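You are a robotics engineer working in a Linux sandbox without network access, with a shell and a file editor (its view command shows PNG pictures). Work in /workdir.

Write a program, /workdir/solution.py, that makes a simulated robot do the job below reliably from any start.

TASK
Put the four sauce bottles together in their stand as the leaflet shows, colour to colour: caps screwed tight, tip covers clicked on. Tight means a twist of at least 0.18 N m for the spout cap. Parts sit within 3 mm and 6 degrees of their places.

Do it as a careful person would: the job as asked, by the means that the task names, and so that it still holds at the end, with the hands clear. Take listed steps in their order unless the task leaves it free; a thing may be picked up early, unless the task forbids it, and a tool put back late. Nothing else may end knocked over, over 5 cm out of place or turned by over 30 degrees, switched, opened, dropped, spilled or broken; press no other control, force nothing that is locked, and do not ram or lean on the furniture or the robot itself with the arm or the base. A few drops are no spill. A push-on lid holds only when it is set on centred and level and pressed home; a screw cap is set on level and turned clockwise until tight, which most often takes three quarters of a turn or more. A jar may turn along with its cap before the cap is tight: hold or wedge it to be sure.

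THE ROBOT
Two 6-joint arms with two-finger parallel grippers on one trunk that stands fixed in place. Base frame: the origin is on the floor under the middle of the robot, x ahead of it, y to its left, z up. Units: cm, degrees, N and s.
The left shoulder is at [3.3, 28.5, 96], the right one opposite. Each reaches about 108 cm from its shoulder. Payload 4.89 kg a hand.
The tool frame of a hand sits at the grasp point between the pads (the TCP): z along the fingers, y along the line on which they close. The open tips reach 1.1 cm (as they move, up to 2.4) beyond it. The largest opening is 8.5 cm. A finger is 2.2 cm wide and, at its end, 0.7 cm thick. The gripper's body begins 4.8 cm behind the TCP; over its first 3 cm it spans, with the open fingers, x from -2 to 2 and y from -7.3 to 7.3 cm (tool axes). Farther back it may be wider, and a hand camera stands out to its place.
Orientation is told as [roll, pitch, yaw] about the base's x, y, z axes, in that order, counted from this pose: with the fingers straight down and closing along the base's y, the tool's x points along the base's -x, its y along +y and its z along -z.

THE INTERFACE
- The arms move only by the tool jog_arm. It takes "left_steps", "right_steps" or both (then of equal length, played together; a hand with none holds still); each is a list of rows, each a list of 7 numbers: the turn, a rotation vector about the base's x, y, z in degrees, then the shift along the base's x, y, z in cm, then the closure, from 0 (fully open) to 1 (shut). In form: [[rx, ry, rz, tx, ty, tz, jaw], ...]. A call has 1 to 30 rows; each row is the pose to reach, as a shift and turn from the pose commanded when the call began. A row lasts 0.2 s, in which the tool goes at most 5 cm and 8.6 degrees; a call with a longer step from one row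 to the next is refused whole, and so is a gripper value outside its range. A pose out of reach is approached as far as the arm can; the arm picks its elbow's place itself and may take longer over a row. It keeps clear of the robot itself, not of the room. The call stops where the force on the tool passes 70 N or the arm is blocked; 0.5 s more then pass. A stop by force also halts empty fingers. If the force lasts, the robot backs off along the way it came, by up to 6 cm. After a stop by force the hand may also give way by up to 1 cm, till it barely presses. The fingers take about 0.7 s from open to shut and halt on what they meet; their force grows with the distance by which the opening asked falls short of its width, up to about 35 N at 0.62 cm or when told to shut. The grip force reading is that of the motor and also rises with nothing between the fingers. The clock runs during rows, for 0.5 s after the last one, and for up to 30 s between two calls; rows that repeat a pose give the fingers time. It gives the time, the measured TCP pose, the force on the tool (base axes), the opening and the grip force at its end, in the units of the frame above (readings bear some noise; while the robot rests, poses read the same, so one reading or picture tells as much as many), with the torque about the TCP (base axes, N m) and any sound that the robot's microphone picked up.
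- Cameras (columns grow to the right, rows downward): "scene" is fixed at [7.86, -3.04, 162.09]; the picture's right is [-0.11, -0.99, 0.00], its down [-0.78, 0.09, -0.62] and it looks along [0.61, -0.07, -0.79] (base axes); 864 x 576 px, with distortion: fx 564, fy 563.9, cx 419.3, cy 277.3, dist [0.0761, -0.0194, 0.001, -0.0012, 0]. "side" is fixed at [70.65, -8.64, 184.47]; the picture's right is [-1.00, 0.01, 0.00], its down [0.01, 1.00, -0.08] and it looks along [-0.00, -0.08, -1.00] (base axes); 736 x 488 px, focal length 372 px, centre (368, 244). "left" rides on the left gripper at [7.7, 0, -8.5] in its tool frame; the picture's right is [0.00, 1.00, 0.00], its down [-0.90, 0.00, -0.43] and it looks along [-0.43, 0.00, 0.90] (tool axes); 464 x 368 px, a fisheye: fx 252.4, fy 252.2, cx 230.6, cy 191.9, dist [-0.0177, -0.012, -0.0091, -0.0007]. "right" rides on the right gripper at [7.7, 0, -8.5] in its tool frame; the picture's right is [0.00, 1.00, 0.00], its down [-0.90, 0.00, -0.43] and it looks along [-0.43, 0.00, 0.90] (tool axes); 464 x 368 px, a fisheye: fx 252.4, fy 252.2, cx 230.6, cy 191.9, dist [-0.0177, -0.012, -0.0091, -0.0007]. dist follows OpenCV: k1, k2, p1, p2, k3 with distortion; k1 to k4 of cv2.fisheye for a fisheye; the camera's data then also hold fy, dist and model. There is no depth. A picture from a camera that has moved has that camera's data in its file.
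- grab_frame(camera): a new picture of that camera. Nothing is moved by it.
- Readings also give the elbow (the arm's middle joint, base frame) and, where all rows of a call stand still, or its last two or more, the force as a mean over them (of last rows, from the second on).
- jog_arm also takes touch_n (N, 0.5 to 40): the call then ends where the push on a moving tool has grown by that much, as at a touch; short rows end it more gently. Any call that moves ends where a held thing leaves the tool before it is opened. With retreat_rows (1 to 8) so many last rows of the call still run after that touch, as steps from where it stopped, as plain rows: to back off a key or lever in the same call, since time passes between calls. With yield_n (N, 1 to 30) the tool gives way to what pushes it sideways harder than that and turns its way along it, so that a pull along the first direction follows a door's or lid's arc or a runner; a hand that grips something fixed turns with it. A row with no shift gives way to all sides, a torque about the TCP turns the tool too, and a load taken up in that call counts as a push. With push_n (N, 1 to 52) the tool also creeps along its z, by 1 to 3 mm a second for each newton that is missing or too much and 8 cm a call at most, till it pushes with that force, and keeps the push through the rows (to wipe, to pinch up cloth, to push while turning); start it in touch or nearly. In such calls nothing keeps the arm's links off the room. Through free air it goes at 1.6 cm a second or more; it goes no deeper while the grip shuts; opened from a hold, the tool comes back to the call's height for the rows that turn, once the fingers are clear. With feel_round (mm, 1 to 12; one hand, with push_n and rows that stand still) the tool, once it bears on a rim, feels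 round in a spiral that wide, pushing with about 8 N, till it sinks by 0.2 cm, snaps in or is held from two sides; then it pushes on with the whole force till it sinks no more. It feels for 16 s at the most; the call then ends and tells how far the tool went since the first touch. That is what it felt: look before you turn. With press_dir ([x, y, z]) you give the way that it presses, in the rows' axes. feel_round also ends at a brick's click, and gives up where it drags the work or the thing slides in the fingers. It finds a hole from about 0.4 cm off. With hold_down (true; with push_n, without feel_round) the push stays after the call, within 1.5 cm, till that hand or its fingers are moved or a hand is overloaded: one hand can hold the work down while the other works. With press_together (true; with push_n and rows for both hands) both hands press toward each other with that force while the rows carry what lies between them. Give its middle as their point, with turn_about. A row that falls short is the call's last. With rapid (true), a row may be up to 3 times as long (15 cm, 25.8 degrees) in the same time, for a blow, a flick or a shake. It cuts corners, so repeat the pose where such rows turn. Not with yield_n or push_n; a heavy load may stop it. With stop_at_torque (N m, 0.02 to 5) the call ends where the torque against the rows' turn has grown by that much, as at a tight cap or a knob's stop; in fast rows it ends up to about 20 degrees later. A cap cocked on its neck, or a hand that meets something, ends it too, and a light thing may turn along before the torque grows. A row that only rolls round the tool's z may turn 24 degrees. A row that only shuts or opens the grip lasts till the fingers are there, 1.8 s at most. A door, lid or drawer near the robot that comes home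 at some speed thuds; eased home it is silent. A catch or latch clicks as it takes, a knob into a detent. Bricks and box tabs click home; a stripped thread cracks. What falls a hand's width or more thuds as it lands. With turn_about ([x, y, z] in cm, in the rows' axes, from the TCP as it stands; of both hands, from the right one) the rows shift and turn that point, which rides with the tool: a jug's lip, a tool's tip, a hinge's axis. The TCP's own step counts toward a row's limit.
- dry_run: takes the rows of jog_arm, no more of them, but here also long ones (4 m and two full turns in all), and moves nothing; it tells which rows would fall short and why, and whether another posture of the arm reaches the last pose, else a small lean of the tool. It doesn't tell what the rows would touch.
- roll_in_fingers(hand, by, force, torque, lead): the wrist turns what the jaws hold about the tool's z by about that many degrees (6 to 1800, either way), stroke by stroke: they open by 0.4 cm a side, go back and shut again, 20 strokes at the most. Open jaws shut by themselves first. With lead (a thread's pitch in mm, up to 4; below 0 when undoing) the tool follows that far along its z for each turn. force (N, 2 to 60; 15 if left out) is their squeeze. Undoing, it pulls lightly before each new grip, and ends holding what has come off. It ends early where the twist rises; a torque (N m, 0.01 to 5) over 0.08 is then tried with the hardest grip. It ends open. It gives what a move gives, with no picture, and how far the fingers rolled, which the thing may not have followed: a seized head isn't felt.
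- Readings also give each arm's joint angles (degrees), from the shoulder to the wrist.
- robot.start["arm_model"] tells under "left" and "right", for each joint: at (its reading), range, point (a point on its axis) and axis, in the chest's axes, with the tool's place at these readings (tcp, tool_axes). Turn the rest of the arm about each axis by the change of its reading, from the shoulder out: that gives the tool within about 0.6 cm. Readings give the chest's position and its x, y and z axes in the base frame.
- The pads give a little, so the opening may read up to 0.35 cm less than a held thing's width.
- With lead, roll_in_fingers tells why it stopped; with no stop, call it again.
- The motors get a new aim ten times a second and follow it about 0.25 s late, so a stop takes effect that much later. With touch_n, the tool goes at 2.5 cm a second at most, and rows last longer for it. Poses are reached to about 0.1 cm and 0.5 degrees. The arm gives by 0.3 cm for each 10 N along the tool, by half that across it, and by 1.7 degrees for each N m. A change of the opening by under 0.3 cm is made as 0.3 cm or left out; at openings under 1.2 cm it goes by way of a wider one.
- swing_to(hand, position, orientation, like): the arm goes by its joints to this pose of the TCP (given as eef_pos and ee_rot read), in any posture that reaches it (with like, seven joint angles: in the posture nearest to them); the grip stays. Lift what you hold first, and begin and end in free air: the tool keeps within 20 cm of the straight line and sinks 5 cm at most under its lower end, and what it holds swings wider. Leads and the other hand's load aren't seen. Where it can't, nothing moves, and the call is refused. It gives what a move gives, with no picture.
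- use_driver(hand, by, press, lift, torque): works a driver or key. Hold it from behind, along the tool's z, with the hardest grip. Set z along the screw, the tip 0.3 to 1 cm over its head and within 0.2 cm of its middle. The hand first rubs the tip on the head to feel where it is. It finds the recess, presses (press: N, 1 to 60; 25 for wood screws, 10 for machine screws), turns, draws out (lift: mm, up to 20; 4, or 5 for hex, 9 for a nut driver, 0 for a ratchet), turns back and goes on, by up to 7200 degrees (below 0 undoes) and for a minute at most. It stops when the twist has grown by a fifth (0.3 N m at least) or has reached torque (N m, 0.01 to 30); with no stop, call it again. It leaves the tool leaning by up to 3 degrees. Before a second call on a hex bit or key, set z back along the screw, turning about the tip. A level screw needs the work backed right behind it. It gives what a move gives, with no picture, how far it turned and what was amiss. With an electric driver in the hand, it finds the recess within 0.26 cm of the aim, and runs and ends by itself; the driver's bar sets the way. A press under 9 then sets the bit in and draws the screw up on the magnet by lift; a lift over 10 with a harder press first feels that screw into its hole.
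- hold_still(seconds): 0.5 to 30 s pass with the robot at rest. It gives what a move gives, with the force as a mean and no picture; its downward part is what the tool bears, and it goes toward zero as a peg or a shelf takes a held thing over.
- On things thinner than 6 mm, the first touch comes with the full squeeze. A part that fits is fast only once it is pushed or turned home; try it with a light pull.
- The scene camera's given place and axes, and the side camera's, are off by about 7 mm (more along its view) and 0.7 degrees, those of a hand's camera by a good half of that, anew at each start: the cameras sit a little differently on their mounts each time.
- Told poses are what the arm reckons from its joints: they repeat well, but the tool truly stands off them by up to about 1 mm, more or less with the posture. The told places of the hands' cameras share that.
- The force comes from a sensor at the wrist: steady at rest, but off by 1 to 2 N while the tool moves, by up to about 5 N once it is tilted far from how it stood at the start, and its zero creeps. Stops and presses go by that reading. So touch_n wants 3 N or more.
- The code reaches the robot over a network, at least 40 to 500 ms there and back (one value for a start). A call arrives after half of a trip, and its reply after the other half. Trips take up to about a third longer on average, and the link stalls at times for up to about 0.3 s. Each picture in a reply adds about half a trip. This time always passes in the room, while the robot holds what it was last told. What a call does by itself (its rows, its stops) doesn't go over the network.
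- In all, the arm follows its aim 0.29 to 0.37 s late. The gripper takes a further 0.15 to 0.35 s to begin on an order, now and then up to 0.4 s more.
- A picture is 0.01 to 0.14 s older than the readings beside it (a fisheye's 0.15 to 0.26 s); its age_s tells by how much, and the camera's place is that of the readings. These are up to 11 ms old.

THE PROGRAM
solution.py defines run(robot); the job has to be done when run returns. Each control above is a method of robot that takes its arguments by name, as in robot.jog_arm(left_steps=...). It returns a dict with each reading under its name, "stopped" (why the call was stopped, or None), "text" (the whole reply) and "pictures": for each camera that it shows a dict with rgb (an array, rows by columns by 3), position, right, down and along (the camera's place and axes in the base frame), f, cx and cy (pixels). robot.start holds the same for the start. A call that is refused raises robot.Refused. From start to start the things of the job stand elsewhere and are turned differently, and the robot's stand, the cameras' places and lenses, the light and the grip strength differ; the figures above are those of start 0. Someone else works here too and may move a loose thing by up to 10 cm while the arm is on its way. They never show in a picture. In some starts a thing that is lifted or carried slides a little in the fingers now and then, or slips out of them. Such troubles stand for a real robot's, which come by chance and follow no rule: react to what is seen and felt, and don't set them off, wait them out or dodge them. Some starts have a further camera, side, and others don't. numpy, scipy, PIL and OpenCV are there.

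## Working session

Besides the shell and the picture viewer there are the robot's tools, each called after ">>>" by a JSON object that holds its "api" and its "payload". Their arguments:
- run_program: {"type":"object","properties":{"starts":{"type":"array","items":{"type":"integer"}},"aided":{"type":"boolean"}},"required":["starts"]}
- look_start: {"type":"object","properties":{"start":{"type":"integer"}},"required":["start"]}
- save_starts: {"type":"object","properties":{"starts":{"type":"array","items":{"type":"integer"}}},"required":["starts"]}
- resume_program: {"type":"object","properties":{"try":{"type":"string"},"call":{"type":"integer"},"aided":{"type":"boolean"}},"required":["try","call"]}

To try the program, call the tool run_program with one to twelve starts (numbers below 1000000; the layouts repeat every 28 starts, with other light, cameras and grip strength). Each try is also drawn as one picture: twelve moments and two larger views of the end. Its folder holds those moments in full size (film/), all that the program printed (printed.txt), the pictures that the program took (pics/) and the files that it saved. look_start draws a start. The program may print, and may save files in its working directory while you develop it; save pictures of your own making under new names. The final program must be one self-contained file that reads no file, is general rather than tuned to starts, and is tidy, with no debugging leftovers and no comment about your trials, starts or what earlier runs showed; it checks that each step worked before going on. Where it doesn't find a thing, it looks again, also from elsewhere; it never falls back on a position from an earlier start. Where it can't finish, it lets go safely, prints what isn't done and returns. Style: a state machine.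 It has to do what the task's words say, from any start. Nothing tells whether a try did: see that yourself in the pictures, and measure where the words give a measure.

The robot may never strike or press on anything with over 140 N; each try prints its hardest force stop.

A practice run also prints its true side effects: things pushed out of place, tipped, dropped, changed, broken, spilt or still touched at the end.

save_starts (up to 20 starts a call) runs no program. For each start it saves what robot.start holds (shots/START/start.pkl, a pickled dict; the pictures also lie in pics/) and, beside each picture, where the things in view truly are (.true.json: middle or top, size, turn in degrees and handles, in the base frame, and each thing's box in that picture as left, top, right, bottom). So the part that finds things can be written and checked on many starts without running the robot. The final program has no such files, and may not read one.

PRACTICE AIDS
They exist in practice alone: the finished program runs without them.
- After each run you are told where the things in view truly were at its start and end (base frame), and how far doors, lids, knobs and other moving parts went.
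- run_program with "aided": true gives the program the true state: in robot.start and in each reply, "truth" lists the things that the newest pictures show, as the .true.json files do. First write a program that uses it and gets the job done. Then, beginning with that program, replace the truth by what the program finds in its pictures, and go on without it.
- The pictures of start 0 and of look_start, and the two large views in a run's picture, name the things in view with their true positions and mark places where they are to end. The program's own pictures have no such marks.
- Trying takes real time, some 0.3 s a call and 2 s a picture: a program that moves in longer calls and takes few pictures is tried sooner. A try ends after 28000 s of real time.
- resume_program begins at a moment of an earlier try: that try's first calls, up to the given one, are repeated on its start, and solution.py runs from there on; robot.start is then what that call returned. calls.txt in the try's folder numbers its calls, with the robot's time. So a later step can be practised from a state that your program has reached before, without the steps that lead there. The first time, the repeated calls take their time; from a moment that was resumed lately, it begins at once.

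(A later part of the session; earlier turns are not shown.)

```bash
cd /workdir/dev; cat src/1_base.py src/2_parts.py
```

```text
"""Put four sauce bottles together in their stand, colour to colour.

The program is a state machine (class Job). It surveys the table with the hand cameras and then
works through the leaflet: bottles, neck seals, drip valves, spout caps, tightening, tip covers.
Each part is looked at right before it is taken, again in the hand, and once more in its place.

Units are cm, degrees, N and N m. Places are in the robot's base frame unless told otherwise.
"""
from collections import Counter, namedtuple
from contextlib import suppress
from functools import lru_cache, partial
from itertools import combinations, compress, cycle, permutations, product
from math import acos, asin, atan2, cos, degrees, hypot, radians, sin, sqrt

import cv2
import numpy as np
from scipy.ndimage import map_coordinates
from scipy.optimize import differential_evolution, least_squares, linear_sum_assignment
from scipy.spatial.transform import Rotation

HANDS = ("right", "left")
UP = np.array([0.0, 0.0, 1.0])
FLAT = np.array([1.0, 1.0, 0.0])


class Setback(Exception):
    """A step did not work; it may be tried again after a fresh look."""


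# ---------------------------------------------------------------------------------- geometry

def norm(v):
    return np.linalg.norm(v, axis=-1)


def unit(v):
    v = np.asarray(v, float)
    return v / (norm(v)[..., None] + 1e-12)


def heading(azimuth):
    return np.array([cos(radians(azimuth)), sin(radians(azimuth)), 0.0])


def azimuth_of(v):
    return degrees(atan2(v[1], v[0]))


def angle_between(a, b):
    return degrees(acos(np.clip(unit(a) @ unit(b), -1, 1)))


def turn(vector):
    """The rotation matrix of a rotation vector in degrees."""
    return cv2.Rodrigues(np.radians(np.asarray(vector, float)))[0]


def turn_vector(matrix):
    return Rotation.from_matrix(matrix).as_rotvec(degrees=True)


def swing(a, b):
    """The shortest rotation vector that takes direction a to direction b."""
    return unit(np.cross(a, b)) * angle_between(a, b)


def across(axis):
    """Two unit vectors at right angles to an axis and to each other."""
    first = unit(np.cross(axis, UP if abs(axis[2]) < 0.9 else [1.0, 0.0, 0.0]))
    return first, np.cross(axis, first)


def at_height(point, z):
    return np.array([point[0], point[1], z], float)


def grid(*ranges):
    """All points of a lattice, one per row."""
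    return np.stack(np.meshgrid(*ranges, indexing="ij"), -1).reshape(-1, len(ranges))


def span(half, step):
    return np.arange(-round(half / step), round(half / step) + 1) * step


def box_distance(offset, half):
    """The signed distance to a box, of points given from its middle along its axes."""
    excess = np.abs(offset) - half
    return norm(np.maximum(excess, 0)) + np.minimum(excess.max(-1), 0)


class Frame:
    """An origin with two level axes, u and v."""

    def __init__(self, origin, yaw):
        self.origin, self.yaw = np.asarray(origin, float), yaw
        self.u, self.v = heading(yaw), heading(yaw + 90)
        self.axes = np.array([self.u, self.v, UP])

    def point(self, local):
        return self.origin + np.asarray(local, float) @ self.axes

    def local(self, points):
        return (points - self.origin) @ self.axes.T


# --------------------------------------------------------------------------------- the robot

FINGERS_DOWN = np.diag([-1.0, 1.0, -1.0])
FULL_OPENING = 8.53
PAD_HALF_WIDTH = 1.1
ARM_BASE = {"right": np.array([6.0, -42.0, 96.0]), "left": np.array([6.0, 42.0, 96.0])}
UPPER_ARM, FOREARM, WRIST_SIDE, WRIST_STEP, WRIST_TO_TCP = 42.5, 39.2, 13.4, 10.0, 24.2
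JOINT_RANGE = np.array([[-165, 165], [-90, 107], [14, 159], [-61, 268], [20, 160], [-171, 171]])
CAMERA_PLACE = np.array([7.7, 0.0, -8.5])
CAMERA_AXES = Rotation.from_matrix(np.array([[0, 1, 0], [-0.902, 0, -0.4316], [-0.4316, 0, 0.902]]).T).as_matrix()
HAND_BODY = [(0, 0, z, 4.1) for z in (-13, -16, -19, -22, -25, -27)] + [
    (0, 0, -9, 2.2), (2.6, 0, -11.3, 1.3), (5.2, 0, -11.5, 1.0), (8.1, 0, -10, 1.9), (-4.3, 0.7, -9.7, 1.8),
    (-4.3, -0.7, -9.7, 1.8), (-4.2, 0, -11.3, 2.0)]
TRUNK_RADIUS = 7.0

Posture = namedtuple("Posture", "joints balls")


class Pose(namedtuple("Pose", "position rotation")):
    def shifted(self, offset):
        return Pose(self.position + offset, self.rotation)

    def turned(self, vector, about):
        return Pose(about + turn(vector) @ (self.position - about), turn(vector) @ self.rotation)

    def gap(self, other):
        """The distance and the angle to another pose."""
        return norm(other.position - self.position), norm(turn_vector(other.rotation @ self.rotation.T))

    @property
    def lean(self):
        return angle_between(self.rotation[:, 2], -UP)

    @property
    def eye(self):
        return self.position + self.rotation @ CAMERA_PLACE


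def aim(yaw, lean=0.0, toward=0.0):
    """A tool orientation: fingers down and turned by yaw, then leant toward an azimuth."""
    return turn(np.cross(heading(toward), UP) * lean) @ turn(UP * yaw) @ FINGERS_DOWN


def plumb(rotation):
    """The nearest tool orientation with the fingers straight down."""
    return turn(swing(rotation[:, 2], -UP)) @ rotation


def reach_of_tips(opening):
    """How far the finger tips stand beyond the TCP at an opening."""
    return sqrt(5.75 ** 2 - (opening / 2 - 0.55) ** 2) - 3.3


def posture(hand, position, rotation, nearest=False):
    """The joint angles of a pose and balls that fill the arm; out of reach that is None, or the nearest posture."""
    side = 1 if hand == "right" else -1
    base, forward = ARM_BASE[hand], rotation[:, 2]
    wrist = position - WRIST_TO_TCP * forward - base
    radius = hypot(wrist[0], wrist[1])
    if radius < 25 and not nearest:
        return None
    pan = atan2(wrist[1], wrist[0]) - side * asin(WRIST_SIDE / radius)
    out, lateral = np.array([cos(pan), sin(pan), 0]), np.array([-sin(pan), cos(pan), 0])
    pitch = atan2(-(forward @ out), -forward[2])
    step = cos(pitch) * out - sin(pitch) * UP
    inner = wrist - WRIST_STEP * step
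    ahead, above = inner @ out, inner[2]
    bend = (ahead ** 2 + above ** 2 - UPPER_ARM ** 2 - FOREARM ** 2) / (2 * UPPER_ARM * FOREARM)
    elbow = acos(max(-1.0, min(bend, 1.0)))
    if nearest:
        elbow = max(elbow, radians(JOINT_RANGE[2, 0]))
    lift = atan2(ahead, above) - atan2(FOREARM * sin(elbow), UPPER_ARM + FOREARM * cos(elbow))
    joints = np.degrees([side * pan, lift, elbow, lift + elbow - pitch, acos(side * forward @ lateral),
                         atan2(side * step @ rotation[:, 1], -step @ rotation[:, 0])])
    if nearest:
        joints = np.clip(joints, *(JOINT_RANGE + [0.01, -0.01]).T)
    elif (joints < JOINT_RANGE[:, 0]).any() or (joints > JOINT_RANGE[:, 1]).any():
        return None
    end = ahead * out + above * UP
    knee = UPPER_ARM * (sin(lift) * out + cos(lift) * UP)
    centres = [wrist - 5 * step, inner, inner - 3 * step, (inner + end) / 2, end - 3 * side * lateral,
               end, end + (knee - end) / 6, end + (knee - end) / 3]
    upper = [15 * side * lateral + knee * share for share in (0, 0.25, 0.5, 0.75, 1)]
    return Posture(joints, np.c_[base + np.array(centres + upper), [4.8] * len(centres) + [7.0] * len(upper)])


def pose_of(hand, joints):
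    """The pose that joint angles give."""
    side = 1 if hand == "right" else -1
    lift, elbow, fold, tilt, roll = np.radians(joints[1:])
    out, lateral, pitch = heading(side * joints[0]), heading(side * joints[0] + 90), lift + elbow - fold
    step = cos(pitch) * out - sin(pitch) * UP
    forward = side * cos(tilt) * lateral - sin(tilt) * (sin(pitch) * out + cos(pitch) * UP)
    x_axis = -cos(roll) * step - side * sin(roll) * np.cross(forward, step)
    wrist = sum(length * (sin(angle) * out + cos(angle) * UP) for length, angle in ((UPPER_ARM, lift),
                                                                                  (FOREARM, lift + elbow)))
    wrist += ARM_BASE[hand] + side * WRIST_SIDE * lateral + WRIST_STEP * step
    return Pose(wrist + WRIST_TO_TCP * forward, np.array([x_axis, np.cross(forward, x_axis), forward]).T)


@lru_cache(maxsize=64)
def hand_balls(opening):
    """Balls (x, y, z, radius) in the tool frame that outline the hand at an opening."""
    inner, tip = opening / 2, reach_of_tips(opening)
    finger = [(x, inner + y, tip - back, 0.0) for x in (-PAD_HALF_WIDTH, 0, PAD_HALF_WIDTH)
              for y, back in ((0, 0), (0.7, 0), (0, 1.2), (1.3, 0.65), (0, 2.4), (1.3, 1.8), (1.3, 3))]
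    for x in (-0.8, 0.8):
        finger += [(x, inner + 1.0, tip - 4.9, 1.0), (x, (inner + 2.3) / 2, tip / 2 - 6.5, 1.1)]
        for share in (0, 0.33, 0.67, 1):
            finger.append((x * 0.8, (1 - share) * (inner + 2.45) + share * 6.3,
                           (1 - share) * (tip - 5.1) - share * 8.4, 0.8))
    finger += [(0, 1.2, -6.5, 1.8), (0, 3.2, -8.7, 1.8)]
    return np.array(finger + [(x, -y, z, r) for x, y, z, r in finger] + HAND_BODY)


def placed(balls, position, rotation):
    """Balls of the tool frame in the base frame."""
    return np.c_[position + balls[:, :3] @ rotation.T, balls[:, 3]]


# --------------------------------------------------------------------------------- the parts

class Shape:
    """A solid of revolution, given by its outline as (radius, height) corners."""

    STEP, BORDER = 0.04, 1.0

    def __init__(self, outline):
        self.outline = np.array(outline, float)
        self.radius, self.height = self.outline.max(0)
        self.size = hypot(self.radius, self.height / 2)
        radii = np.arange(0, self.radius + self.BORDER, self.STEP)
        heights = np.arange(-self.BORDER, self.height + self.BORDER, self.STEP)
        closed = self.outline
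        if closed[0, 0] == 0:
            closed = np.vstack([closed[1:-1], closed[-2:0:-1] * [-1, 1]])
        closed = closed.astype(np.float32)
        self.field = np.array([[-cv2.pointPolygonTest(closed, (r, h), True) for h in heights] for r in radii])
        self.limit = np.array([[0, -self.BORDER], [radii[-1], heights[-1]]])

    def distance(self, radius, height):
        """The signed distance to the surface."""
        r, h = np.minimum(radius, self.limit[1, 0]), np.clip(height, *self.limit[:, 1])
        inside = map_coordinates(self.field, [r / self.STEP, (h + self.BORDER) / self.STEP], order=1, mode="nearest")
        return inside + np.hypot(radius - r, height - h)


BOTTLE_RADIUS, BOTTLE_HEIGHT, SHOULDER, NECK_RADIUS, MOUTH_RADIUS = 2.5, 13.0, 11.2, 1.7, 1.45
LABEL_BAND = (5.7, 9.7)
SEAL_RADIUS, SEAL_CORD, SEAL_OFFSET = 2.05, 0.25, 1.88  # the last: from its middle to that of a grip on its cord
SHAPES = {
    "bottle": Shape([(0, 0), (BOTTLE_RADIUS, 0), (BOTTLE_RADIUS, SHOULDER), (NECK_RADIUS, SHOULDER),
                     (NECK_RADIUS, BOTTLE_HEIGHT), (0, BOTTLE_HEIGHT)]),
    "seal": Shape([(SEAL_RADIUS + SEAL_CORD * cos(a), SEAL_CORD + SEAL_CORD * sin(a))
                   for a in np.radians(np.arange(0, 360, 45))]),
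    "valve": Shape([(0, 0), (1.42, 0), (1.42, 0.6), (1.75, 0.6), (1.75, 0.85), (0.6, 0.85), (0.6, 1.7),
                    (0.33, 1.95), (0, 1.95)]),
    "cap": Shape([(0, 0), (2.21, 0), (2.21, 2.2), (1.6, 2.74), (1.22, 2.74), (0.57, 4.6), (0.33, 4.6), (0.33, 5.4),
                  (0, 5.5)]),
    "cover": Shape([(0, 0), (0.66, 0), (0.66, 1.48), (0.47, 1.8), (0, 1.8)]),
}
SHAPES["head"] = Shape([(0, 0), (SEAL_RADIUS + 0.1, 0), (SEAL_RADIUS + SEAL_CORD, SEAL_CORD),
                        *(SHAPES["cap"].outline[1:] + [0, 2 * SEAL_CORD])])  # a cap with the seal under it
SAUCES = ("brown", "yellow", "red", "green")
SEATS = {"bottle": 0.0, "seal": 11.2, "valve": 12.35, "cap": 11.7, "cover": 16.3}  # bases over the cup's floor

TABLE_TOP, TABLE_DEPTH = 72.0, 76.0
TRAY_FLOOR, TRAY_RIM, RIB_TOP, RIB_HALF = 72.6, 73.5, 73.4, (1.4, 2.8)
RIM_INSET, RIM_HALF_WIDTH = 0.35, 0.5
STAND_HALF, CUP_FLOOR, CUP_RIM, CUP_RADIUS = (14.4, 5.0), 73.0, 76.8, 2.9
CUPS = np.array([[u, 0.7, 0.0] for u in (-10.65, -3.55, 3.55, 10.65)])
GAPS = (CUPS[1:, 0] + CUPS[:-1, 0]) / 2
STAND_LABELS = np.array([[u, -4.16, 2.2] for u in (-10.59, -3.53, 3.53, 10.59)])
LABEL_HALF, LABEL_LEAN = (3.28, 1.0), 18.0
LEAFLET_WIDTH, LEAFLET_LENGTH, LEAFLET_LEAN, LEAFLET_FOOT = 42.0, 30.0, 25.0, 20.0


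def colour_of(kind, sauce):
    return {"seal": "black", "valve": "blue"}.get(kind, sauce)


class Part:
    """A part with its middle and its axis, which points up once the part is in its place."""

    def __init__(self, kind, colour, middle, axis=UP):
        self.kind, self.colour, self.shape = kind, colour, SHAPES[kind]
        self.middle, self.axis = np.array(middle, float), unit(axis)

    def __str__(self):
        return f"{self.colour} {self.kind}"

    def moved(self, middle, axis=None):
        return Part(self.kind, self.colour, middle, self.axis if axis is None else axis)

    def carried(self, position, rotation):
        """The part that is given in a tool's frame, in the base frame."""
        return self.moved(position + rotation @ self.middle, rotation @ self.axis)

    def relative_to(self, position, rotation):
        return self.moved(rotation.T @ (self.middle - position), rotation.T @ self.axis)

    def point(self, height):
        """The point on the axis at a height over the part's own base."""
        return self.middle + self.axis * (height - self.shape.height / 2)

    @property
    def top(self):
        return self.point(self.shape.height)

    @property
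    def tilt(self):
        return angle_between(self.axis, UP)

    @property
    def lowest(self):
        radii, heights = self.shape.outline.T
        slope = sqrt(max(0.0, 1 - self.axis[2] ** 2))
        return self.point(0)[2] + (heights * self.axis[2] - radii * slope).min()

    def resting_on(self, floor):
        return self.moved(self.middle + UP * (floor - self.lowest))

    def distance(self, points):
        offset = points - self.point(0)
        height = offset @ self.axis
        return self.shape.distance(np.sqrt(np.maximum((offset ** 2).sum(-1) - height ** 2, 0)), height)

    def miss(self, origin, rays):
        """By how much each ray passes the part's coloured surface; below zero where it meets it."""
        if self.kind == "bottle":
            return self.miss_label(origin, rays)
        along = (rays @ (self.middle - origin))[:, None]
        for count, half in ((21, self.shape.size), (9, self.shape.size / 10)):
            along = along + np.linspace(-half, half, count)
            distance = self.distance(origin + along[..., None] * rays[:, None])
            along = np.take_along_axis(along, distance.argmin(1)[:, None], 1)
        return distance.min(1)

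    def miss_label(self, origin, rays):
        offset, rise = origin - self.point(np.mean(LABEL_BAND)), rays @ self.axis
        sideways = rays - rise[:, None] * self.axis
        slope = norm(sideways) + 1e-9
        nearest = -(sideways @ offset) / slope ** 2
        radius = norm(offset - (offset @ self.axis) * self.axis + nearest[:, None] * sideways)
        entry = nearest - np.sqrt(np.maximum(BOTTLE_RADIUS ** 2 - radius ** 2, 0.05)) / slope
        beyond = (np.abs(offset @ self.axis + entry * rise) - np.ptp(LABEL_BAND) / 2) * slope
        return np.maximum(radius - BOTTLE_RADIUS + 0.07, beyond)

    def circles(self, rings, count):
        """Points on circles round the axis, each circle given as (radius, height)."""
        first, second = across(self.axis)
        angles = np.linspace(0, 2 * np.pi, count, endpoint=False)[:, None]
        return np.array([self.point(h) + r * (first * np.cos(angles) + second * np.sin(angles)) for r, h in rings])

    def balls(self):
        """Points on the outline, as balls without a radius."""
        rings = [(r, h) for r, h in self.shape.outline if r > 0]
        if self.kind == "bottle":
            rings += [(self.shape.radius, h) for h in (2.5, 5, 7.5)]
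        return np.pad(self.circles(rings, 8).reshape(-1, 3), ((0, 0), (0, 1)))


class Room:
    """What is known of the table and of the things on it."""

    def __init__(self):
        self.table = None
        self.table_width = None
        self.stand = None
        self.order = None
        self.leaflet = None
        self.trays = []
        self.ribs = []
        self.loose = []
        self.fitted = {}
        self.failed_grasps = []

    @property
    def parts(self):
        return self.loose + list(self.fitted.values())

    def cup(self, colour):
        return at_height(self.stand.point(CUPS[self.order.index(colour)]), CUP_FLOOR)

    def seat(self, kind, sauce):
        """A part as it sits once it is fitted."""
        bottle = self.fitted.get(("bottle", sauce))
        foot = at_height(bottle.middle, CUP_FLOOR) if bottle else self.cup(sauce)
        return Part(kind, colour_of(kind, sauce), foot + UP * (SEATS[kind] + SHAPES[kind].height / 2))

    def over_cup(self, part, sauce, within=1.5):
        return bool(norm((part.middle - self.cup(sauce)) * FLAT) < within)

    def stack(self, sauce):
        return [part for (_, name), part in self.fitted.items() if name == sauce]

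    def move_stand(self, stand):
        """Take over a new place of the stand; what stands in it has gone along if it has really moved."""
        if self.stand and norm(stand.point(CUPS) - self.stand.point(CUPS)).max() > 0.25:
            for part in self.fitted.values():
                part.middle = stand.point(self.stand.local(part.middle))
        self.stand = stand

    def move_stack(self, sauce, point):
        for part in self.stack(sauce):
            part.middle = at_height(point, part.middle[2])

    def floor_under(self, points):
        on_tray = sum((np.abs(frame.local(points)[..., :2]) < half).all(-1) for frame, half in self.trays)
        on_stand = (np.abs(self.stand.local(points)[..., :2]) < STAND_HALF).all(-1)
        return TABLE_TOP + np.maximum((TRAY_FLOOR - TABLE_TOP) * (on_tray > 0), (CUP_FLOOR - TABLE_TOP) * on_stand)

    def inside_table(self, points):
        """How far points lie inside the table's outline."""
        half = np.array([self.table_width, TABLE_DEPTH]) / 2
        return -box_distance(self.table.local(points)[..., :2] - half, half)

    def to_walls(self, points):
        local = self.table.local(points)
        return np.minimum(self.table_width - local[..., 0], TABLE_DEPTH - local[..., 1])

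    def to_leaflet(self, points):
        u, v, z = np.moveaxis(self.leaflet.local(points), -1, 0)
        lean = radians(LEAFLET_LEAN)
        excess = np.stack([np.abs(u) - LEAFLET_WIDTH / 2, np.maximum(z * sin(lean) - v * cos(lean), v - LEAFLET_FOOT),
                           z - LEAFLET_LENGTH * cos(lean)], -1)
        return norm(np.maximum(excess, 0)) + np.minimum(excess.max(-1), 0)

    def to_stand(self, points):
        """The distance to the stand's plate, its strip of labels and its cups."""
        local = self.stand.local(points)
        to_axes = norm(local[..., None, :2] - CUPS[:, :2]).min(-1)
        return np.min([box_distance(local, [*STAND_HALF, CUP_FLOOR - TABLE_TOP]),
                       box_distance(local - [0, STAND_LABELS[0, 1], 0], [STAND_HALF[0], 0.55, 3.3]),
                       box_distance(np.stack([to_axes, local[..., 2]], -1), [CUP_RADIUS, CUP_RIM - TABLE_TOP])], 0)

    def to_ground(self, points):
        """The distance to the table top, the trays and their ribs."""
        height = points[..., 2]
        nearest = height - TABLE_TOP
        for frame, half in self.trays:
            outside = box_distance(frame.local(points)[..., :2], half)
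            for beside, top in ((outside, TRAY_FLOOR), (np.abs(outside + RIM_INSET) - RIM_HALF_WIDTH, TRAY_RIM)):
                over = height - top
                nearest = np.minimum(nearest, np.hypot(np.maximum(beside, 0), np.maximum(over, 0))
                                     + np.minimum(np.maximum(beside, over), 0))
        for frame in self.ribs:
            nearest = np.minimum(nearest, box_distance(frame.local(points), [*RIB_HALF, RIB_TOP - TABLE_TOP - 0.1]))
        return nearest

    def to_steps(self, points):
        """The level distance to the edges of the table and the stand, the trays' rims and the ribs."""
        nearest = [self.inside_table(points), np.abs(box_distance(self.stand.local(points)[..., :2], STAND_HALF))]
        nearest += [np.abs(box_distance(frame.local(points)[..., :2], half) + RIM_INSET) - RIM_HALF_WIDTH
                    for frame, half in self.trays]
        nearest += [box_distance(frame.local(points)[..., :2], RIB_HALF) for frame in self.ribs]
        return np.min(nearest, 0)

    def to_things(self, points, skip=()):
        """The distance to walls, leaflet, stand and parts, less a margin for what is known only roughly."""
        nearest = np.minimum(np.minimum(self.to_walls(points), self.to_leaflet(points)) - 0.4, self.to_stand(points))
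        for part in self.parts:
            near = norm(points - part.middle) < part.shape.size + 8
            if part not in skip and near.any():
                nearest[near] = np.minimum(nearest[near], part.distance(points[near]))
        return nearest

    def hides(self, eye, point, skip=()):
        """Whether the leaflet, the stand or a bottle with its parts is in the line of sight to a point."""
        small = [part for part in self.loose if part.kind != "bottle"]
        line = np.linspace(eye, point + unit(eye - point), 80)
        return bool((np.minimum(self.to_things(line, [*skip, *small]), 9)[self.to_walls(line) > 1] < 0.3).any())
```

```bash
cd /workdir/dev; sed -n 1,300p src/8_job.py
```

```text
# ------------------------------------------------------------------------------------ the job

# For the look over the table: x, y, yaw and lean of each hand, high over everything.
SURVEY = {"left": ((44, 24, 45, 0), (58, 28, 10, 0), (62, 6, 0, 0)),
          "right": ((52, -10, 45, 0), (70, -16, 45, 0), (76, -36, 10, 0), (86, -22, -10, 20))}
SURVEY_HEIGHT, SURVEY_SHIFTS = 107.0, ((0, 0), (-7, 0), (-3, 5), (-10, 3))
CLOSE_LOOK = ((1, 0, 8), (-0.5, 0, 14), (-2, 0, 20))
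WIDE_LOOK = ((0, 0, 18), (0, 0, 24), (0, 0, 12))
GOES_ON = {"seal": "bottle", "valve": "bottle", "cap": "valve", "cover": "cap"}
# Over the part's final place: where it meets the rim if it is off centre, and below what it has gone in.
ENTRY = {"bottle": (3.8, 1.5), "valve": (0.65, 0.35), "cap": (1.45, 1.1), "cover": (0.95, 0.55)}
NUDGES = [np.zeros(3)] + [radius * heading(first + angle) for radius, first in ((0.19, 0), (0.33, 30))
                          for angle in (0, 120, 240, 60, 180, 300)]
THREAD_TURN, THREAD_DROP = 1180.0, 0.6
LOOSE_TORQUE, TIGHT_TORQUE = 0.09, 0.32
MOST_SETBACKS, MOST_LOOKS = 8, 16


class Job:
    """The state machine: each state is a method that returns the next state."""

    def __init__(self, robot):
        self.link, self.room = Link(robot), Room()
        self.arms = right, left = [Arm(self.link, hand, self.room) for hand in HANDS]
        right.other, left.other = left, right
        self.tight, self.abandoned = set(), set()
        self.setbacks, self.looks, self.survey_shifts = Counter(), Counter(), cycle(SURVEY_SHIFTS)
        self.kind = self.sauce = self.part = self.arm = self.grasp = self.close_looks = self.teamwork = None

    def run(self):
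        state = self.survey
        while state:
            try:
                state = state()
            except (Setback, ValueError) as setback:  # the latter comes of a fit to a picture that shows too little
                print(f"Setback in {state.__name__}: {setback}.")
                self.setbacks[self.step] += 1
                state = self.recover if self.setbacks[self.step] < MOST_SETBACKS else self.give_up

    @property
    def step(self):
        return self.kind, self.sauce

    @property
    def seat(self):
        return self.room.seat(*self.step)

    def steps_left(self):
        """What is still to be done, in the leaflet's order."""
        done = set(self.room.fitted) | {("twist", sauce) for sauce in self.tight}
        steps = product(("bottle", "seal", "valve", "cap", "twist", "cover"), self.room.order or SAUCES)
        return [step for step in steps if step not in done]

    def next_step(self):
        """Choose what to do next; a step that keeps failing lets the others of its kind go first."""
        steps = [(kind, sauce) for kind, sauce in self.steps_left() if sauce not in self.abandoned]
        if not steps:
            return self.finish
        self.kind, self.sauce = min(steps, key=lambda step: (step[0] != steps[0][0], self.setbacks[step] // 2))
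        self.part = self.grasp = None
        return self.hold_bottle if self.kind == "twist" else self.find_part

    # ---- looking

    def look_over_table(self):
        """Pictures of the whole table, each time from other places."""
        views, shift = [], np.array([*next(self.survey_shifts), SURVEY_HEIGHT])
        for arm in self.arms[::-1]:
            arm.other.park()
            pictures, poses = [], []
            for x, y, yaw, lean in SURVEY[arm.hand]:
                arm.travel(Pose(shift + [x, y, 0], aim(yaw, lean, yaw)), FULL_OPENING)
                pictures.append(arm.picture())
                poses.append(arm.pose)
            if arm.lens is None:
                arm.lens = Lens(pictures[0])
                arm.lens.calibrate(pictures, poses)
            views += [View(picture, arm.lens, FULL_OPENING) for picture in pictures]
        return views

    def survey(self):
        """Find the stand, what surrounds it, and all parts."""
        room = self.room
        for arm in self.arms:
            if arm.pose.position[2] < SURVEY_HEIGHT:
                arm.back_off(np.array([-3, 0, SURVEY_HEIGHT + 3 - arm.pose.position[2]]))
        views = self.look_over_table()
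        found = find_stand(views)
        if found is None:
            raise Setback("the stand is not in view")
        room.table, room.table_width = find_table(views, found[0])
        room.leaflet = find_leaflet(views, room.table, room.table_width)
        room.trays = find_trays(views, room)
        room.stand, room.order = found
        for kind in SEATS:
            for colour, count in Counter(colour_of(kind, sauce) for sauce in SAUCES).items():
                room.loose += detect(views, room, kind, colour, count)
        room.ribs = [Frame(at_height(part.middle, TABLE_TOP), room.table.yaw)
                     for part in room.loose if part.kind == "seal"]
        return self.next_step

    def locate_stand(self, arm):
        """Find the stand anew, from several places in front of it."""
        room, views = self.room, []
        for along in (0, 9, -9):
            point = room.stand.point([along, 0, 7])
            views.append(arm.look_at(point, ((0, 0, 22), (0, 0, 28)), room.parts, -room.stand.v))
            found = find_stand(views, room.order)
            if found:
                room.move_stand(found[0])
                return
        raise Setback("the stand is not in view")

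    def find_part(self):
        """Choose a part for this step and have a close look at it; after trouble, from two new sides.

        A part that has come to lie on the bottles goes first, else the one that is easiest to take.
        """
        room, colour = self.room, colour_of(*self.step)
        self.looks[self.step] += 1
        if self.looks[self.step] > MOST_LOOKS:
            return self.give_up
        parts = [part for part in room.loose if (part.kind, part.colour) == (self.kind, colour)]
        waiting = [sauce for kind, sauce in self.steps_left() if kind == self.kind]
        parts = ([part for part in parts if room.over_cup(part, self.sauce)]
                 or [part for part in parts if not any(room.over_cup(part, sauce) for sauce in waiting)])
        if not parts:
            return self.search
        plans = {part: plan_grasp(self.arms, part, self.sauce) for part in parts}
        self.part = min(parts, key=lambda part: (part.lowest < CUP_RIM, plans[part].cost) if plans[part] else (2,))
        grasp = plans[self.part]
        arm = grasp.arm if grasp else min(self.arms, key=lambda arm: norm(self.part.middle - ARM_BASE[arm.hand]))
        arm.other.park()
        point = self.part.top if self.kind == "bottle" and self.part.tilt < 10 else self.part.middle
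        skip = [self.part] + room.stack(self.sauce) * room.over_cup(self.part, self.sauce)
        side = heading(137 * self.looks[self.step])
        trouble = any(self.setbacks[self.kind, sauce] for sauce in SAUCES) or self.looks[self.step] > 3
        sides = (side, -side) if trouble else (None,)
        self.close_looks = [arm.look_at(point, CLOSE_LOOK, skip, side) for side in sides]
        if not self.update_part(self.close_looks):
            return self.search
        if self.kind == "seal" and room.over_cup(self.part, self.sauce):
            room.loose.remove(self.part)
            self.arm, room.fitted[self.step] = arm, self.seat
            return self.level_seal if self.part.tilt > 20 else self.push_seal
        self.plan(self.arms)
        return self.pick_up

    def update_part(self, views):
        """Take over where pictures show the part; tells whether they do."""
        seen = refit(self.part, views, self.room)
        self.room.loose.remove(self.part)
        if seen:
            self.part = seen
            self.room.loose.append(seen)
        return seen is not None

    def search(self):
        """Look for a part that is missing: round its last place, all over the table, and along the stand."""
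        room, colour, views = self.room, colour_of(*self.step), []

        def look(place, side=None):
            arm = min(self.arms, key=lambda arm: norm(place - ARM_BASE[arm.hand]) + 15 * (arm.hand == "left"))
            with suppress(Setback):
                arm.other.park()
                return [arm.look_at(place, WIDE_LOOK, side=side)]
            return []

        def lookouts():
            if self.part:
                place = at_height(self.part.middle, TABLE_TOP + (SHOULDER if self.kind == "bottle" else 0))
                yield look(place, -room.stand.v) + look(place, room.stand.u)
            yield self.look_over_table()
            for v in (-7, 8, 2):
                yield [view for u in GAPS for view in look(room.stand.point([u, v, 0]), np.zeros(3))]

        for new_views in lookouts():
            views += new_views
            found = new_views and detect(views, room, self.kind, colour, 1)
            if found:
                room.loose += found
                return self.find_part
        self.looks[self.step] += 4
        raise Setback(f"the {colour} {self.kind} is nowhere to be seen")

    # ---- taking and bringing

    def plan(self, arms):
        self.grasp = plan_grasp(arms, self.part, self.sauce)
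        if self.grasp is None:
            raise Setback(f"there is no way to take the {self.part}")
        self.arm = self.grasp.arm
        return self.grasp

    def pick_up(self):
        """Go to the part, see that it is still there, and take it."""
        arm = self.arm
        arm.other.park()
        arm.travel(self.grasp.approach, self.grasp.hold.opening)
        view, before = arm.look(), self.part
        in_place = self.kind != "seal" and coverage(before, [view]) > 0.8
        if not in_place and not self.update_part([view]):
            return self.search
        shift = self.part.point(BULK[self.kind]) - before.point(BULK[self.kind])
        aside = norm(np.cross(shift, unit(before.middle - view.origin)))
        if aside > 0.8 or not self.update_part([view, *self.close_looks]):
            raise Setback(f"the {before} has moved")
        grasp = self.plan([arm])
        if np.greater(arm.pose.gap(grasp.approach), (1.0, 6)).any():
            arm.travel(grasp.approach, grasp.hold.opening)
        if arm.opening != grasp.hold.opening:
            arm.grip(grasp.hold.opening)
        arm.settle(grasp.approach)
        if not arm.glide(grasp.pose):
            raise Setback(f"the fingers met something on their way to the {self.part}")
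        if grasp.hold.depth < 0:
            arm.feel_down(0.7, step=0.06)
            slope = abs(grasp.pose.rotation[2, 1])
            if slope > 0.05:  # the upper finger sinks as it shuts
                arm.shift(UP * slope * grasp.hold.opening / 2)
        else:
            arm.settle(grasp.pose)
        arm.grip(0.0)
        if abs(arm.width - grasp.hold.width) > min(0.3 if grasp.hold.use == "fit" else 0.8, 0.6 * grasp.hold.width):
            raise Setback(f"the fingers have closed to {arm.width} cm on the {self.part}")
        self.room.loose.remove(self.part)
        off_plan = (grasp.pose.position - arm.pose.position) @ arm.pose.rotation * [1, 0, 1]
        arm.held, arm.held_width = grasp.held.moved(grasp.held.middle + off_plan), arm.width
        arm.withdraw()
        return self.bring if grasp.purpose == "fit" else self.set_aside

    def set_aside(self):
        """Set the held part down where it can be taken better."""
        arm, hold, moving = self.arm, self.grasp.hold, self.grasp.purpose == "move"
        rotation = drop_rotation(self.grasp.pose.rotation, arm.held, self.grasp.purpose)
        drop = (moving and plan_drop(arm, arm.held, hold, rotation, self.part, self.sauce, True)
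                or plan_drop(arm, arm.held, hold, rotation, self.part, self.sauce, False))
        if drop is None:
            raise Setback(f"there is no free spot for the {self.part}")
        arm.travel(drop.pose.shifted(UP * APPROACH))
        if not arm.feel_down(APPROACH - 1.2, step=0.5):
            arm.feel_down(2.2, step=0.15)
        self.part = drop.part
        self.room.loose.append(drop.part)
        arm.release(hold.opening)
        arm.withdraw()
        return self.find_part

    def bring(self):
        """Carry the part over its seat and see exactly where both are."""
        arm, stand_found = self.arm, False
        for _ in range(5):
            rotation = plan_fitting(arm, arm.held, self.sauce)
            if rotation is None:
                return self.set_aside
            held, seat = arm.held, self.seat
            arm.travel(hover_over(held, rotation, seat, LABEL_BACKDROP))
            view = arm.look()
            self.see_load(view)
            if norm(arm.held.middle - held.middle) > 0.5 or angle_between(arm.held.axis, held.axis) > 8:
                continue
            if self.kind == "cover":
                arm.travel(hover_over(arm.held, rotation, seat))
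                view = arm.look()
            if not self.see_seat(view, stand_found):
                self.locate_stand(arm)
                stand_found = True
            elif norm(self.seat.middle - seat.middle) < 0.8:
                return self.hook_on if self.kind == "seal" else self.set_on
        raise Setback(f"the {self.part} and its seat do not keep their places")

    def see_load(self, view):
        """Take over how a picture shows the part between the fingers."""
        arm = self.arm
        load = refit_held(arm.load, view, arm.pose.rotation)
        if load is None:
            raise Setback(f"the {arm.held} is not seen between the fingers")
        arm.held = load.relative_to(*arm.pose)

    def see_seat(self, view, stand_found):
        """Take over where a picture shows what the part goes on; tells whether the seat's place is known now."""
        room = self.room
        if self.kind == "bottle":
            stand = refine_stand([view], room.stand)
            cover = label_cover([view], stand.point(LABEL_SPOTS))[range(4), [SAUCES.index(name) for name in room.order]]
            if cover.sum() > 1.7:
                room.move_stand(stand)
            return cover.sum() > 1.7 or stand_found
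        point = locate_fitted(room.fitted[GOES_ON[self.kind], self.sauce], view)
        if point is None or norm((point - self.seat.middle) * FLAT) > 0.5 and not stand_found:
            return False
        sight, shift = unit(point - view.origin) * FLAT, (point - self.seat.middle) * FLAT
        if self.kind == "cover" and norm(shift) < 0.5:  # a view from the side tells little about distance
            point = point - sight * (sight @ shift)
        room.move_stack(self.sauce, point)
        return True

    # ---- fitting
```

```bash
cd /workdir/dev; sed -n 300,545p src/8_job.py; cat lay.py | head -60
```

```text
    # ---- fitting

    def set_on(self):
        """Lower the part into its seat; where it meets a rim, try right beside."""
        arm, seat = self.arm, self.seat
        rim, inside = ENTRY[self.kind]
        rotation = upright(arm.pose.rotation, arm.held)
        home = Pose(seat.middle - rotation @ arm.held.middle, rotation)
        self.link.sounds.clear()
        arm.settle(Pose(at_height(home.position, arm.pose.position[2]), rotation))
        for nudge in NUDGES:
            arm.settle(home.shifted(nudge + UP * (rim + 0.45)))
            arm.feel_down(rim + 0.8, step=0.2 if self.kind == "bottle" else 0.12)
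            if arm.load.middle[2] - seat.middle[2] < inside:
                self.room.fitted[self.step] = seat
                self.room.move_stack(self.sauce, arm.load.middle)
                return {"cap": self.run_down, "cover": self.click_on}.get(self.kind, self.let_go)
            arm.back_off(UP * 0.5)
        raise Setback(f"the {self.part} does not go into its seat")

    def let_go(self):
        self.arm.release(self.grasp.hold.opening)
        self.arm.withdraw()
        return self.check_fit

    def hook_on(self):
        """Hook the free side of the seal on the neck, and let go of the other side at the rim."""
        arm = self.arm
        above, dipped, drawn = hook_poses(arm.held, upright(arm.pose.rotation, arm.held), self.seat)
        arm.settle(above)
        arm.settle(dipped)
        arm.glide(drawn)
        if not arm.feel_down(0.8, step=0.08):
            raise Setback("the finger in the seal has missed the bottle's rim")
        self.room.fitted[self.step] = self.seat
        arm.release(HOLDS["seal"][0].opening)
        arm.back_off(UP * 2.0)
        return self.push_seal

    def level_seal(self):
        """Press on the high side of a seal that hangs askew on the mouth, and draw it out over the rim."""
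        arm, outward = self.arm, -unit(self.part.axis * FLAT)
        rim = self.room.fitted["bottle", self.sauce].top + NECK_RADIUS * outward
        arm.travel(Pose(rim + UP * (reach_of_tips(0.0) + 3.0), plumb(arm.pose.rotation)), 0.0)
        if arm.feel_down(2.8, step=0.2):
            arm.shift(0.6 * outward, step=0.1, push_n=4)
        arm.back_off(UP * 2.0)
        return self.push_seal

    def push_seal(self):
        """Push the seal down the neck to the shoulder, with the finger tips on either side."""
        arm, seal = self.arm, self.seat
        arm.opening = 2 * NECK_RADIUS + 0.3
        home = Pose(seal.top + UP * reach_of_tips(arm.opening), plumb(arm.pose.rotation))
        for yaw in (0, 60, -60):
            pose = home.turned(UP * yaw, seal.middle)
            above = pose.shifted(UP * 2.6)
            if arm.clearance([pose, above], arm.opening, skip=self.room.stack(self.sauce)).min() < 0:
                continue
            if np.greater(arm.pose.gap(above), (4, 25)).any():
                arm.travel(above.shifted(UP))
            arm.settle(above)
            for force in (18, 30, 40):
                arm.feel_down(arm.pose.position[2] - home.position[2] + 0.04 * force, step=0.2, force=force)
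                excess = arm.pose.position[2] - home.position[2]
                if excess < 0.1:
                    break
            arm.back_off(UP * 6.0)
            if excess < 0.2:
                return self.check_fit
        raise Setback("the seal does not go down to the shoulder")

    def run_down(self):
        """Screw the cap down to its stop, stroke by stroke, pushing lightly so that the thread takes."""
        arm, hold, cap = self.arm, self.grasp.hold, self.seat
        regrip = cap.point(hold.height + 0.3) + UP * (reach_of_tips(hold.width) - hold.depth)
        arm.held, turned, sunk = None, 0.0, 0.0
        for stroke in range(12):
            angle, height = min(arm.room_to_turn(cap.middle, -1), max(THREAD_TURN - turned, 150)), arm.pose.position[2]
            arm.twist(-angle, cap.middle, push_n=12 if stroke < 6 else 20)
            turned, sunk = turned + angle, sunk + height - arm.pose.position[2]
            arm.grip(hold.opening - 0.3)
            if turned > THREAD_TURN - 30 and sunk > THREAD_DROP:
                arm.back_off(UP * 6.0)
                return self.check_fit
            arm.shift(UP * 0.7)
            arm.twist(min(arm.room_to_turn(cap.middle, 1), max(THREAD_TURN - turned, 150)), cap.middle)
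            arm.settle(Pose(regrip, plumb(arm.pose.rotation)))
            arm.grip(0.0)
            if abs(arm.width - hold.width) > 0.3:
                break
        raise Setback("the cap does not go down its thread")

    def click_on(self):
        """Let go of the cover and press it home with the shut finger tips."""
        arm = self.arm
        arm.feel_down(0.4, step=0.1, force=7)
        arm.release(self.grasp.hold.opening)
        arm.withdraw()
        home = over_cover(arm.pose.rotation, self.seat)
        arm.travel(home.shifted(UP * 3.0), 0.0)
        arm.settle(home.shifted(UP * 1.0))
        touched = arm.feel_down(1.5)
        for force in (26, 38, 52) if touched else ():
            if not self.link.heard("snap"):
                arm.jog([(np.zeros(3), np.zeros(3))] * 10, push_n=force)
        excess = arm.pose.position[2] - home.position[2]
        arm.back_off(UP * 5.0)
        if not touched or not self.link.heard("snap") and abs(excess) > 0.25:
            raise Setback("the cover has not clicked on")
        return self.check_fit

    def check_fit(self):
        """See that the part sits in its place, from further sides if need be."""
        arm, room = self.arm, self.room
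        part = room.fitted[self.step]
        arm.grip(6.0)
        for side in (None, -room.stand.v, room.stand.u):
            view = arm.look() if side is None else arm.look_at(part.top, CLOSE_LOOK, room.stack(self.sauce), side)
            point = locate_fitted(part, view)
            if point is not None and norm((point - part.middle) * FLAT) < 0.5:
                return self.next_step
        raise Setback(f"the {part} is not seen in its place")

    # ---- tightening

    def hold_bottle(self):
        """Bring both hands to a bottle, see that it is where it was, and take it by its body."""
        for _ in range(3):
            plan = self.teamwork = plan_tightening(self.arms, self.sauce)
            if plan is None:
                raise Setback("the hands cannot both get at the bottle")
            plan.twister.park()
            plan.holder.travel(plan.before, BODY_OPENING)
            plan.twister.travel(plan.above, HOLDS["cap"][0].opening)
            cap = self.room.fitted["cap", self.sauce]
            point = locate_fitted(cap, plan.twister.look())
            if point is not None and norm((point - cap.middle) * FLAT) < 0.45:
                if not plan.holder.glide(plan.body):
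                    raise Setback("the fingers met something on their way to the bottle")
                plan.holder.grip(BODY_GRIP)
                return self.tighten
            if point is None:
                plan.twister.park()
                self.locate_stand(plan.holder)
            else:
                self.room.move_stack(self.sauce, point)
        raise Setback(f"the {self.sauce} cap is not seen in its place")

    def tighten(self):
        """Twist the cap of the held bottle until it is tight."""
        plan, axis = self.teamwork, self.room.seat("cap", self.sauce).middle
        twister = plan.twister
        if not twister.glide(plan.skirt):
            raise Setback("the fingers met something on their way to the cap")
        for _ in range(20):
            torque = self.twist_cap(twister, axis)
            twister.grip(HOLDS["cap"][0].opening)
            if torque >= TIGHT_TORQUE:
                print(f"The {self.sauce} cap is tight at {torque:.2f} N m.")
                self.tight.add(self.sauce)
                twister.back_off(UP * 6.0)
                plan.holder.grip(BODY_OPENING)
                plan.holder.back_off(plan.before.position - plan.body.position)
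                return self.next_step
            if torque > 2 * LOOSE_TORQUE:  # the cap is at its stop, but the bottle turns along
                plan.holder.grip(0.0)
            twister.twist(turn_vector(plan.skirt.rotation @ twister.pose.rotation.T)[2], axis)
            twister.settle(plan.skirt)
        raise Setback("the cap does not get tight")

    def twist_cap(self, arm, axis):
        """One stroke on a cap, in small steps wherever it may be at its stop; gives its second highest torque."""
        start, idle, small_steps, torques = arm.pose, arm.torque_about(axis), 4, [0.0, 0.0]
        arm.grip(0.0)
        if abs(arm.width - HOLDS["cap"][0].width) > 0.3:
            raise Setback("the fingers have missed the cap")
        while sorted(torques)[-2] < TIGHT_TORQUE and len(torques) < 45:
            left = STROKE - start.gap(arm.pose)[1]
            if small_steps and left > -12:
                arm.twist(-1.0 if torques[-1] > TIGHT_TORQUE else -2.0, axis)
                small_steps -= 1
            elif left > 4 and arm.twist(-left, axis, step=3.0, stop_at_torque=LOOSE_TORQUE):
                small_steps = 6
            else:
                break
            torques.append(arm.torque_about(axis) - idle)
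            small_steps = max(small_steps, 3 * (torques[-1] > LOOSE_TORQUE))
        return sorted(torques)[-2]

    # ---- setbacks and endings

    def recover(self):
        """Get the hands empty and clear, so that the step can begin anew."""
        room = self.room
        if self.grasp:
            room.failed_grasps.append(self.grasp)
        unseated = room.fitted.pop(self.step, None)
        for arm in self.arms:
            if arm.held and arm.still_holds():
                arm.back_off(UP * 3.0)
                return self.set_aside
        lost = next((arm.load for arm in self.arms if arm.held), None)
        self.clear_hands()
        if unseated or lost and room.over_cup(lost, self.sauce, 6.0):
            room.loose.append(self.seat)
        elif lost:
            self.part = lost
            return self.search
        return self.next_step if room.stand else self.survey

    def clear_hands(self):
        for arm in sorted(self.arms, key=lambda arm: -arm.pose.position[2]):
            arm.held = None
            if arm.pose.position[2] < 100:
                arm.grip(min(arm.width + 1.2, FULL_OPENING))
                arm.withdraw()

    def give_up(self):
        """Leave this bottle unfinished: put down what is held, and go on with the others."""
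        self.abandoned.add(self.sauce)
        for arm in self.arms:
            with suppress(Setback):
                if arm.held and arm.still_holds():
                    self.set_aside()
            with suppress(Setback):
                if arm.held:
                    arm.feel_down(arm.load.lowest - TABLE_TOP + 1, step=1.0)
        with suppress(Setback):
            self.clear_hands()
        return self.next_step if self.room.stand else self.finish

    def finish(self):
        for arm in self.arms:
            with suppress(Setback):
                arm.park()
        names = {"twist": "tightening of the cap"}
        left = [f"{names.get(kind, kind)} ({sauce})" for kind, sauce in self.steps_left()]
        print("Not done: " + ", ".join(left) + "." if left else "All four bottles are put together.")


def run(robot):
    Job(robot).run()
"lay.py [-s] starts: survey from logged pictures (-s: redo), check against truth, plan every part"
from m import *
import time
from collections import Counter
NAMES={'bottle':'bottle','seal':'neck seal','valve':'drip valve','cap':'spout cap','cover':'tip cover'}
class L:
    def __init__(s): s.reply={}; [s.set(h,S.PARKED[h],8.53) for h in S.HANDS]
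    def set(s,h,pose,w): s.reply.update({h+'_eef_pos':pose.position,h+'_ee_rot':S.Rotation.from_matrix(pose.rotation@S.FINGERS_DOWN).as_euler('xyz',degrees=True),h+'_opening':w})
def survey_views(s):
    if s<38:
        sys.path.insert(0,'/workdir/tmp'); import t7
        vs,T,O=t7.views(s); return vs,T
    E=[pickle.load(open(f,'rb')) for f in sorted(glob.glob(f'/workdir/runs/03[12]_start{s}/log/[0-9]*.pkl'))]
    vs=[]
    for h in('left','right'):
        P=[e['pic'] for e in E if e['cam']==h]; l=S.Lens(P[0]); l.calibrate(P,[pose(e) for e in E if e['cam']==h]); vs+=[S.View(p,l,8.53) for p in P]
    T={(t['name'],tuple(t['centre'])):t for e in E for t in e['truth'] or []}
    return vs,list(T.values())
def room_of(s,redo=False):
    f=f'/workdir/tmp/lay{s}.pkl'
    if os.path.exists(f) and not redo: return pickle.load(open(f,'rb'))
    vs,T=survey_views(s); room=S.Room(); found=S.find_stand(vs)
    room.table,room.table_width=S.find_table(vs,found[0]); room.leaflet=S.find_leaflet(vs,room.table,room.table_width)
    room.trays=S.find_trays(vs,room); room.stand,room.order=found
    for kind in S.SEATS:
        for c,n in Counter(S.colour_of(kind,x) for x in S.SAUCES).items(): room.loose+=S.detect(vs,room,kind,c,n)
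    room.ribs=[S.Frame(S.at_height(p.middle,72),room.table.yaw) for p in room.loose if p.kind=='seal']
    pickle.dump((room,T),open(f,'wb')); return room,T
def arms_of(r):
    l=L(); arms=[S.Arm(l,h,r) for h in S.HANDS]; arms[0].other,arms[1].other=arms[1],arms[0]; return arms
def check(s,r,T):
    out=[]
    for t in T:
        k=[k for k,n in NAMES.items() if t['name'].endswith(n)]
        if not k: continue
        P=[p for p in r.loose if p.kind==k[0]]; p=min(P,key=lambda p:S.norm(p.middle-t['centre'])); d=S.norm(p.middle-t['centre'])
        if d>0.6 or abs(p.tilt-t['tilt'])>8: out.append(f"{t['name']} {t['centre']} tilt {t['tilt']}: d={d:.1f} tilt {p.tilt:.0f}")
    miss=[(k,c) for k in S.SEATS for c,n in Counter(S.colour_of(k,x) for x in S.SAUCES).items() if sum((p.kind,p.colour)==(k,c) for p in r.loose)<n]
    print(s,'truth',len(T),'missing',miss,'trays',len(r.trays),out,flush=True)
def plan(s,r):
    r=pickle.loads(pickle.dumps(r)); r.failed_grasps=[]; arms=arms_of(r); out=[]
    for kind in S.SEATS:
        for sauce in r.order:
            P=[p for p in r.loose if p.kind==kind and p.colour==S.colour_of(kind,sauce)]
            if P:
                p=P[0]; txt=f"{sauce[0]}{kind} {S.norm((p.middle-S.ARM_BASE['right'])*S.FLAT):.0f}/{p.tilt:.0f}:"
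                for n in range(4):
                    t=time.time(); g=S.plan_grasp(arms,p,sauce)
                    if not g: txt+='NONE'; break
                    txt+=f" {g.arm.hand[0]}{g.purpose}{S.HOLDS[kind].index(g.hold) if g.hold in S.HOLDS[kind] else ''}({g.pose.lean:.0f},c{g.cost:.0f}"+(f",{time.time()-t:.0f}s)" if time.time()-t>2 else ')')
                    if g.purpose=='fit': break
                    r.loose.remove(p)
                    if g.purpose=='push': p=p.moved(p.middle+g.way)
                    else: p=S.plan_drop(g.arm,g.held,g.hold,S.drop_rotation(g.pose.rotation,g.held,g.purpose),p,sauce,g.purpose=='move').part
                    r.loose.append(p)
                r.loose.remove(p)
                if not g or n>1+(kind=='cap') or 's)' in txt or any('move%d'%k in txt for k in range(1,7)) or '-v' in sys.argv: out.append(txt)
            r.fitted[kind,sauce]=r.seat(kind,sauce)
        if kind=='cap': out+=[f'NO TIGHTEN {x}' for x in r.order if S.plan_tightening(arms,x) is None]
    print('    ',' | '.join(out),flush=True)
```

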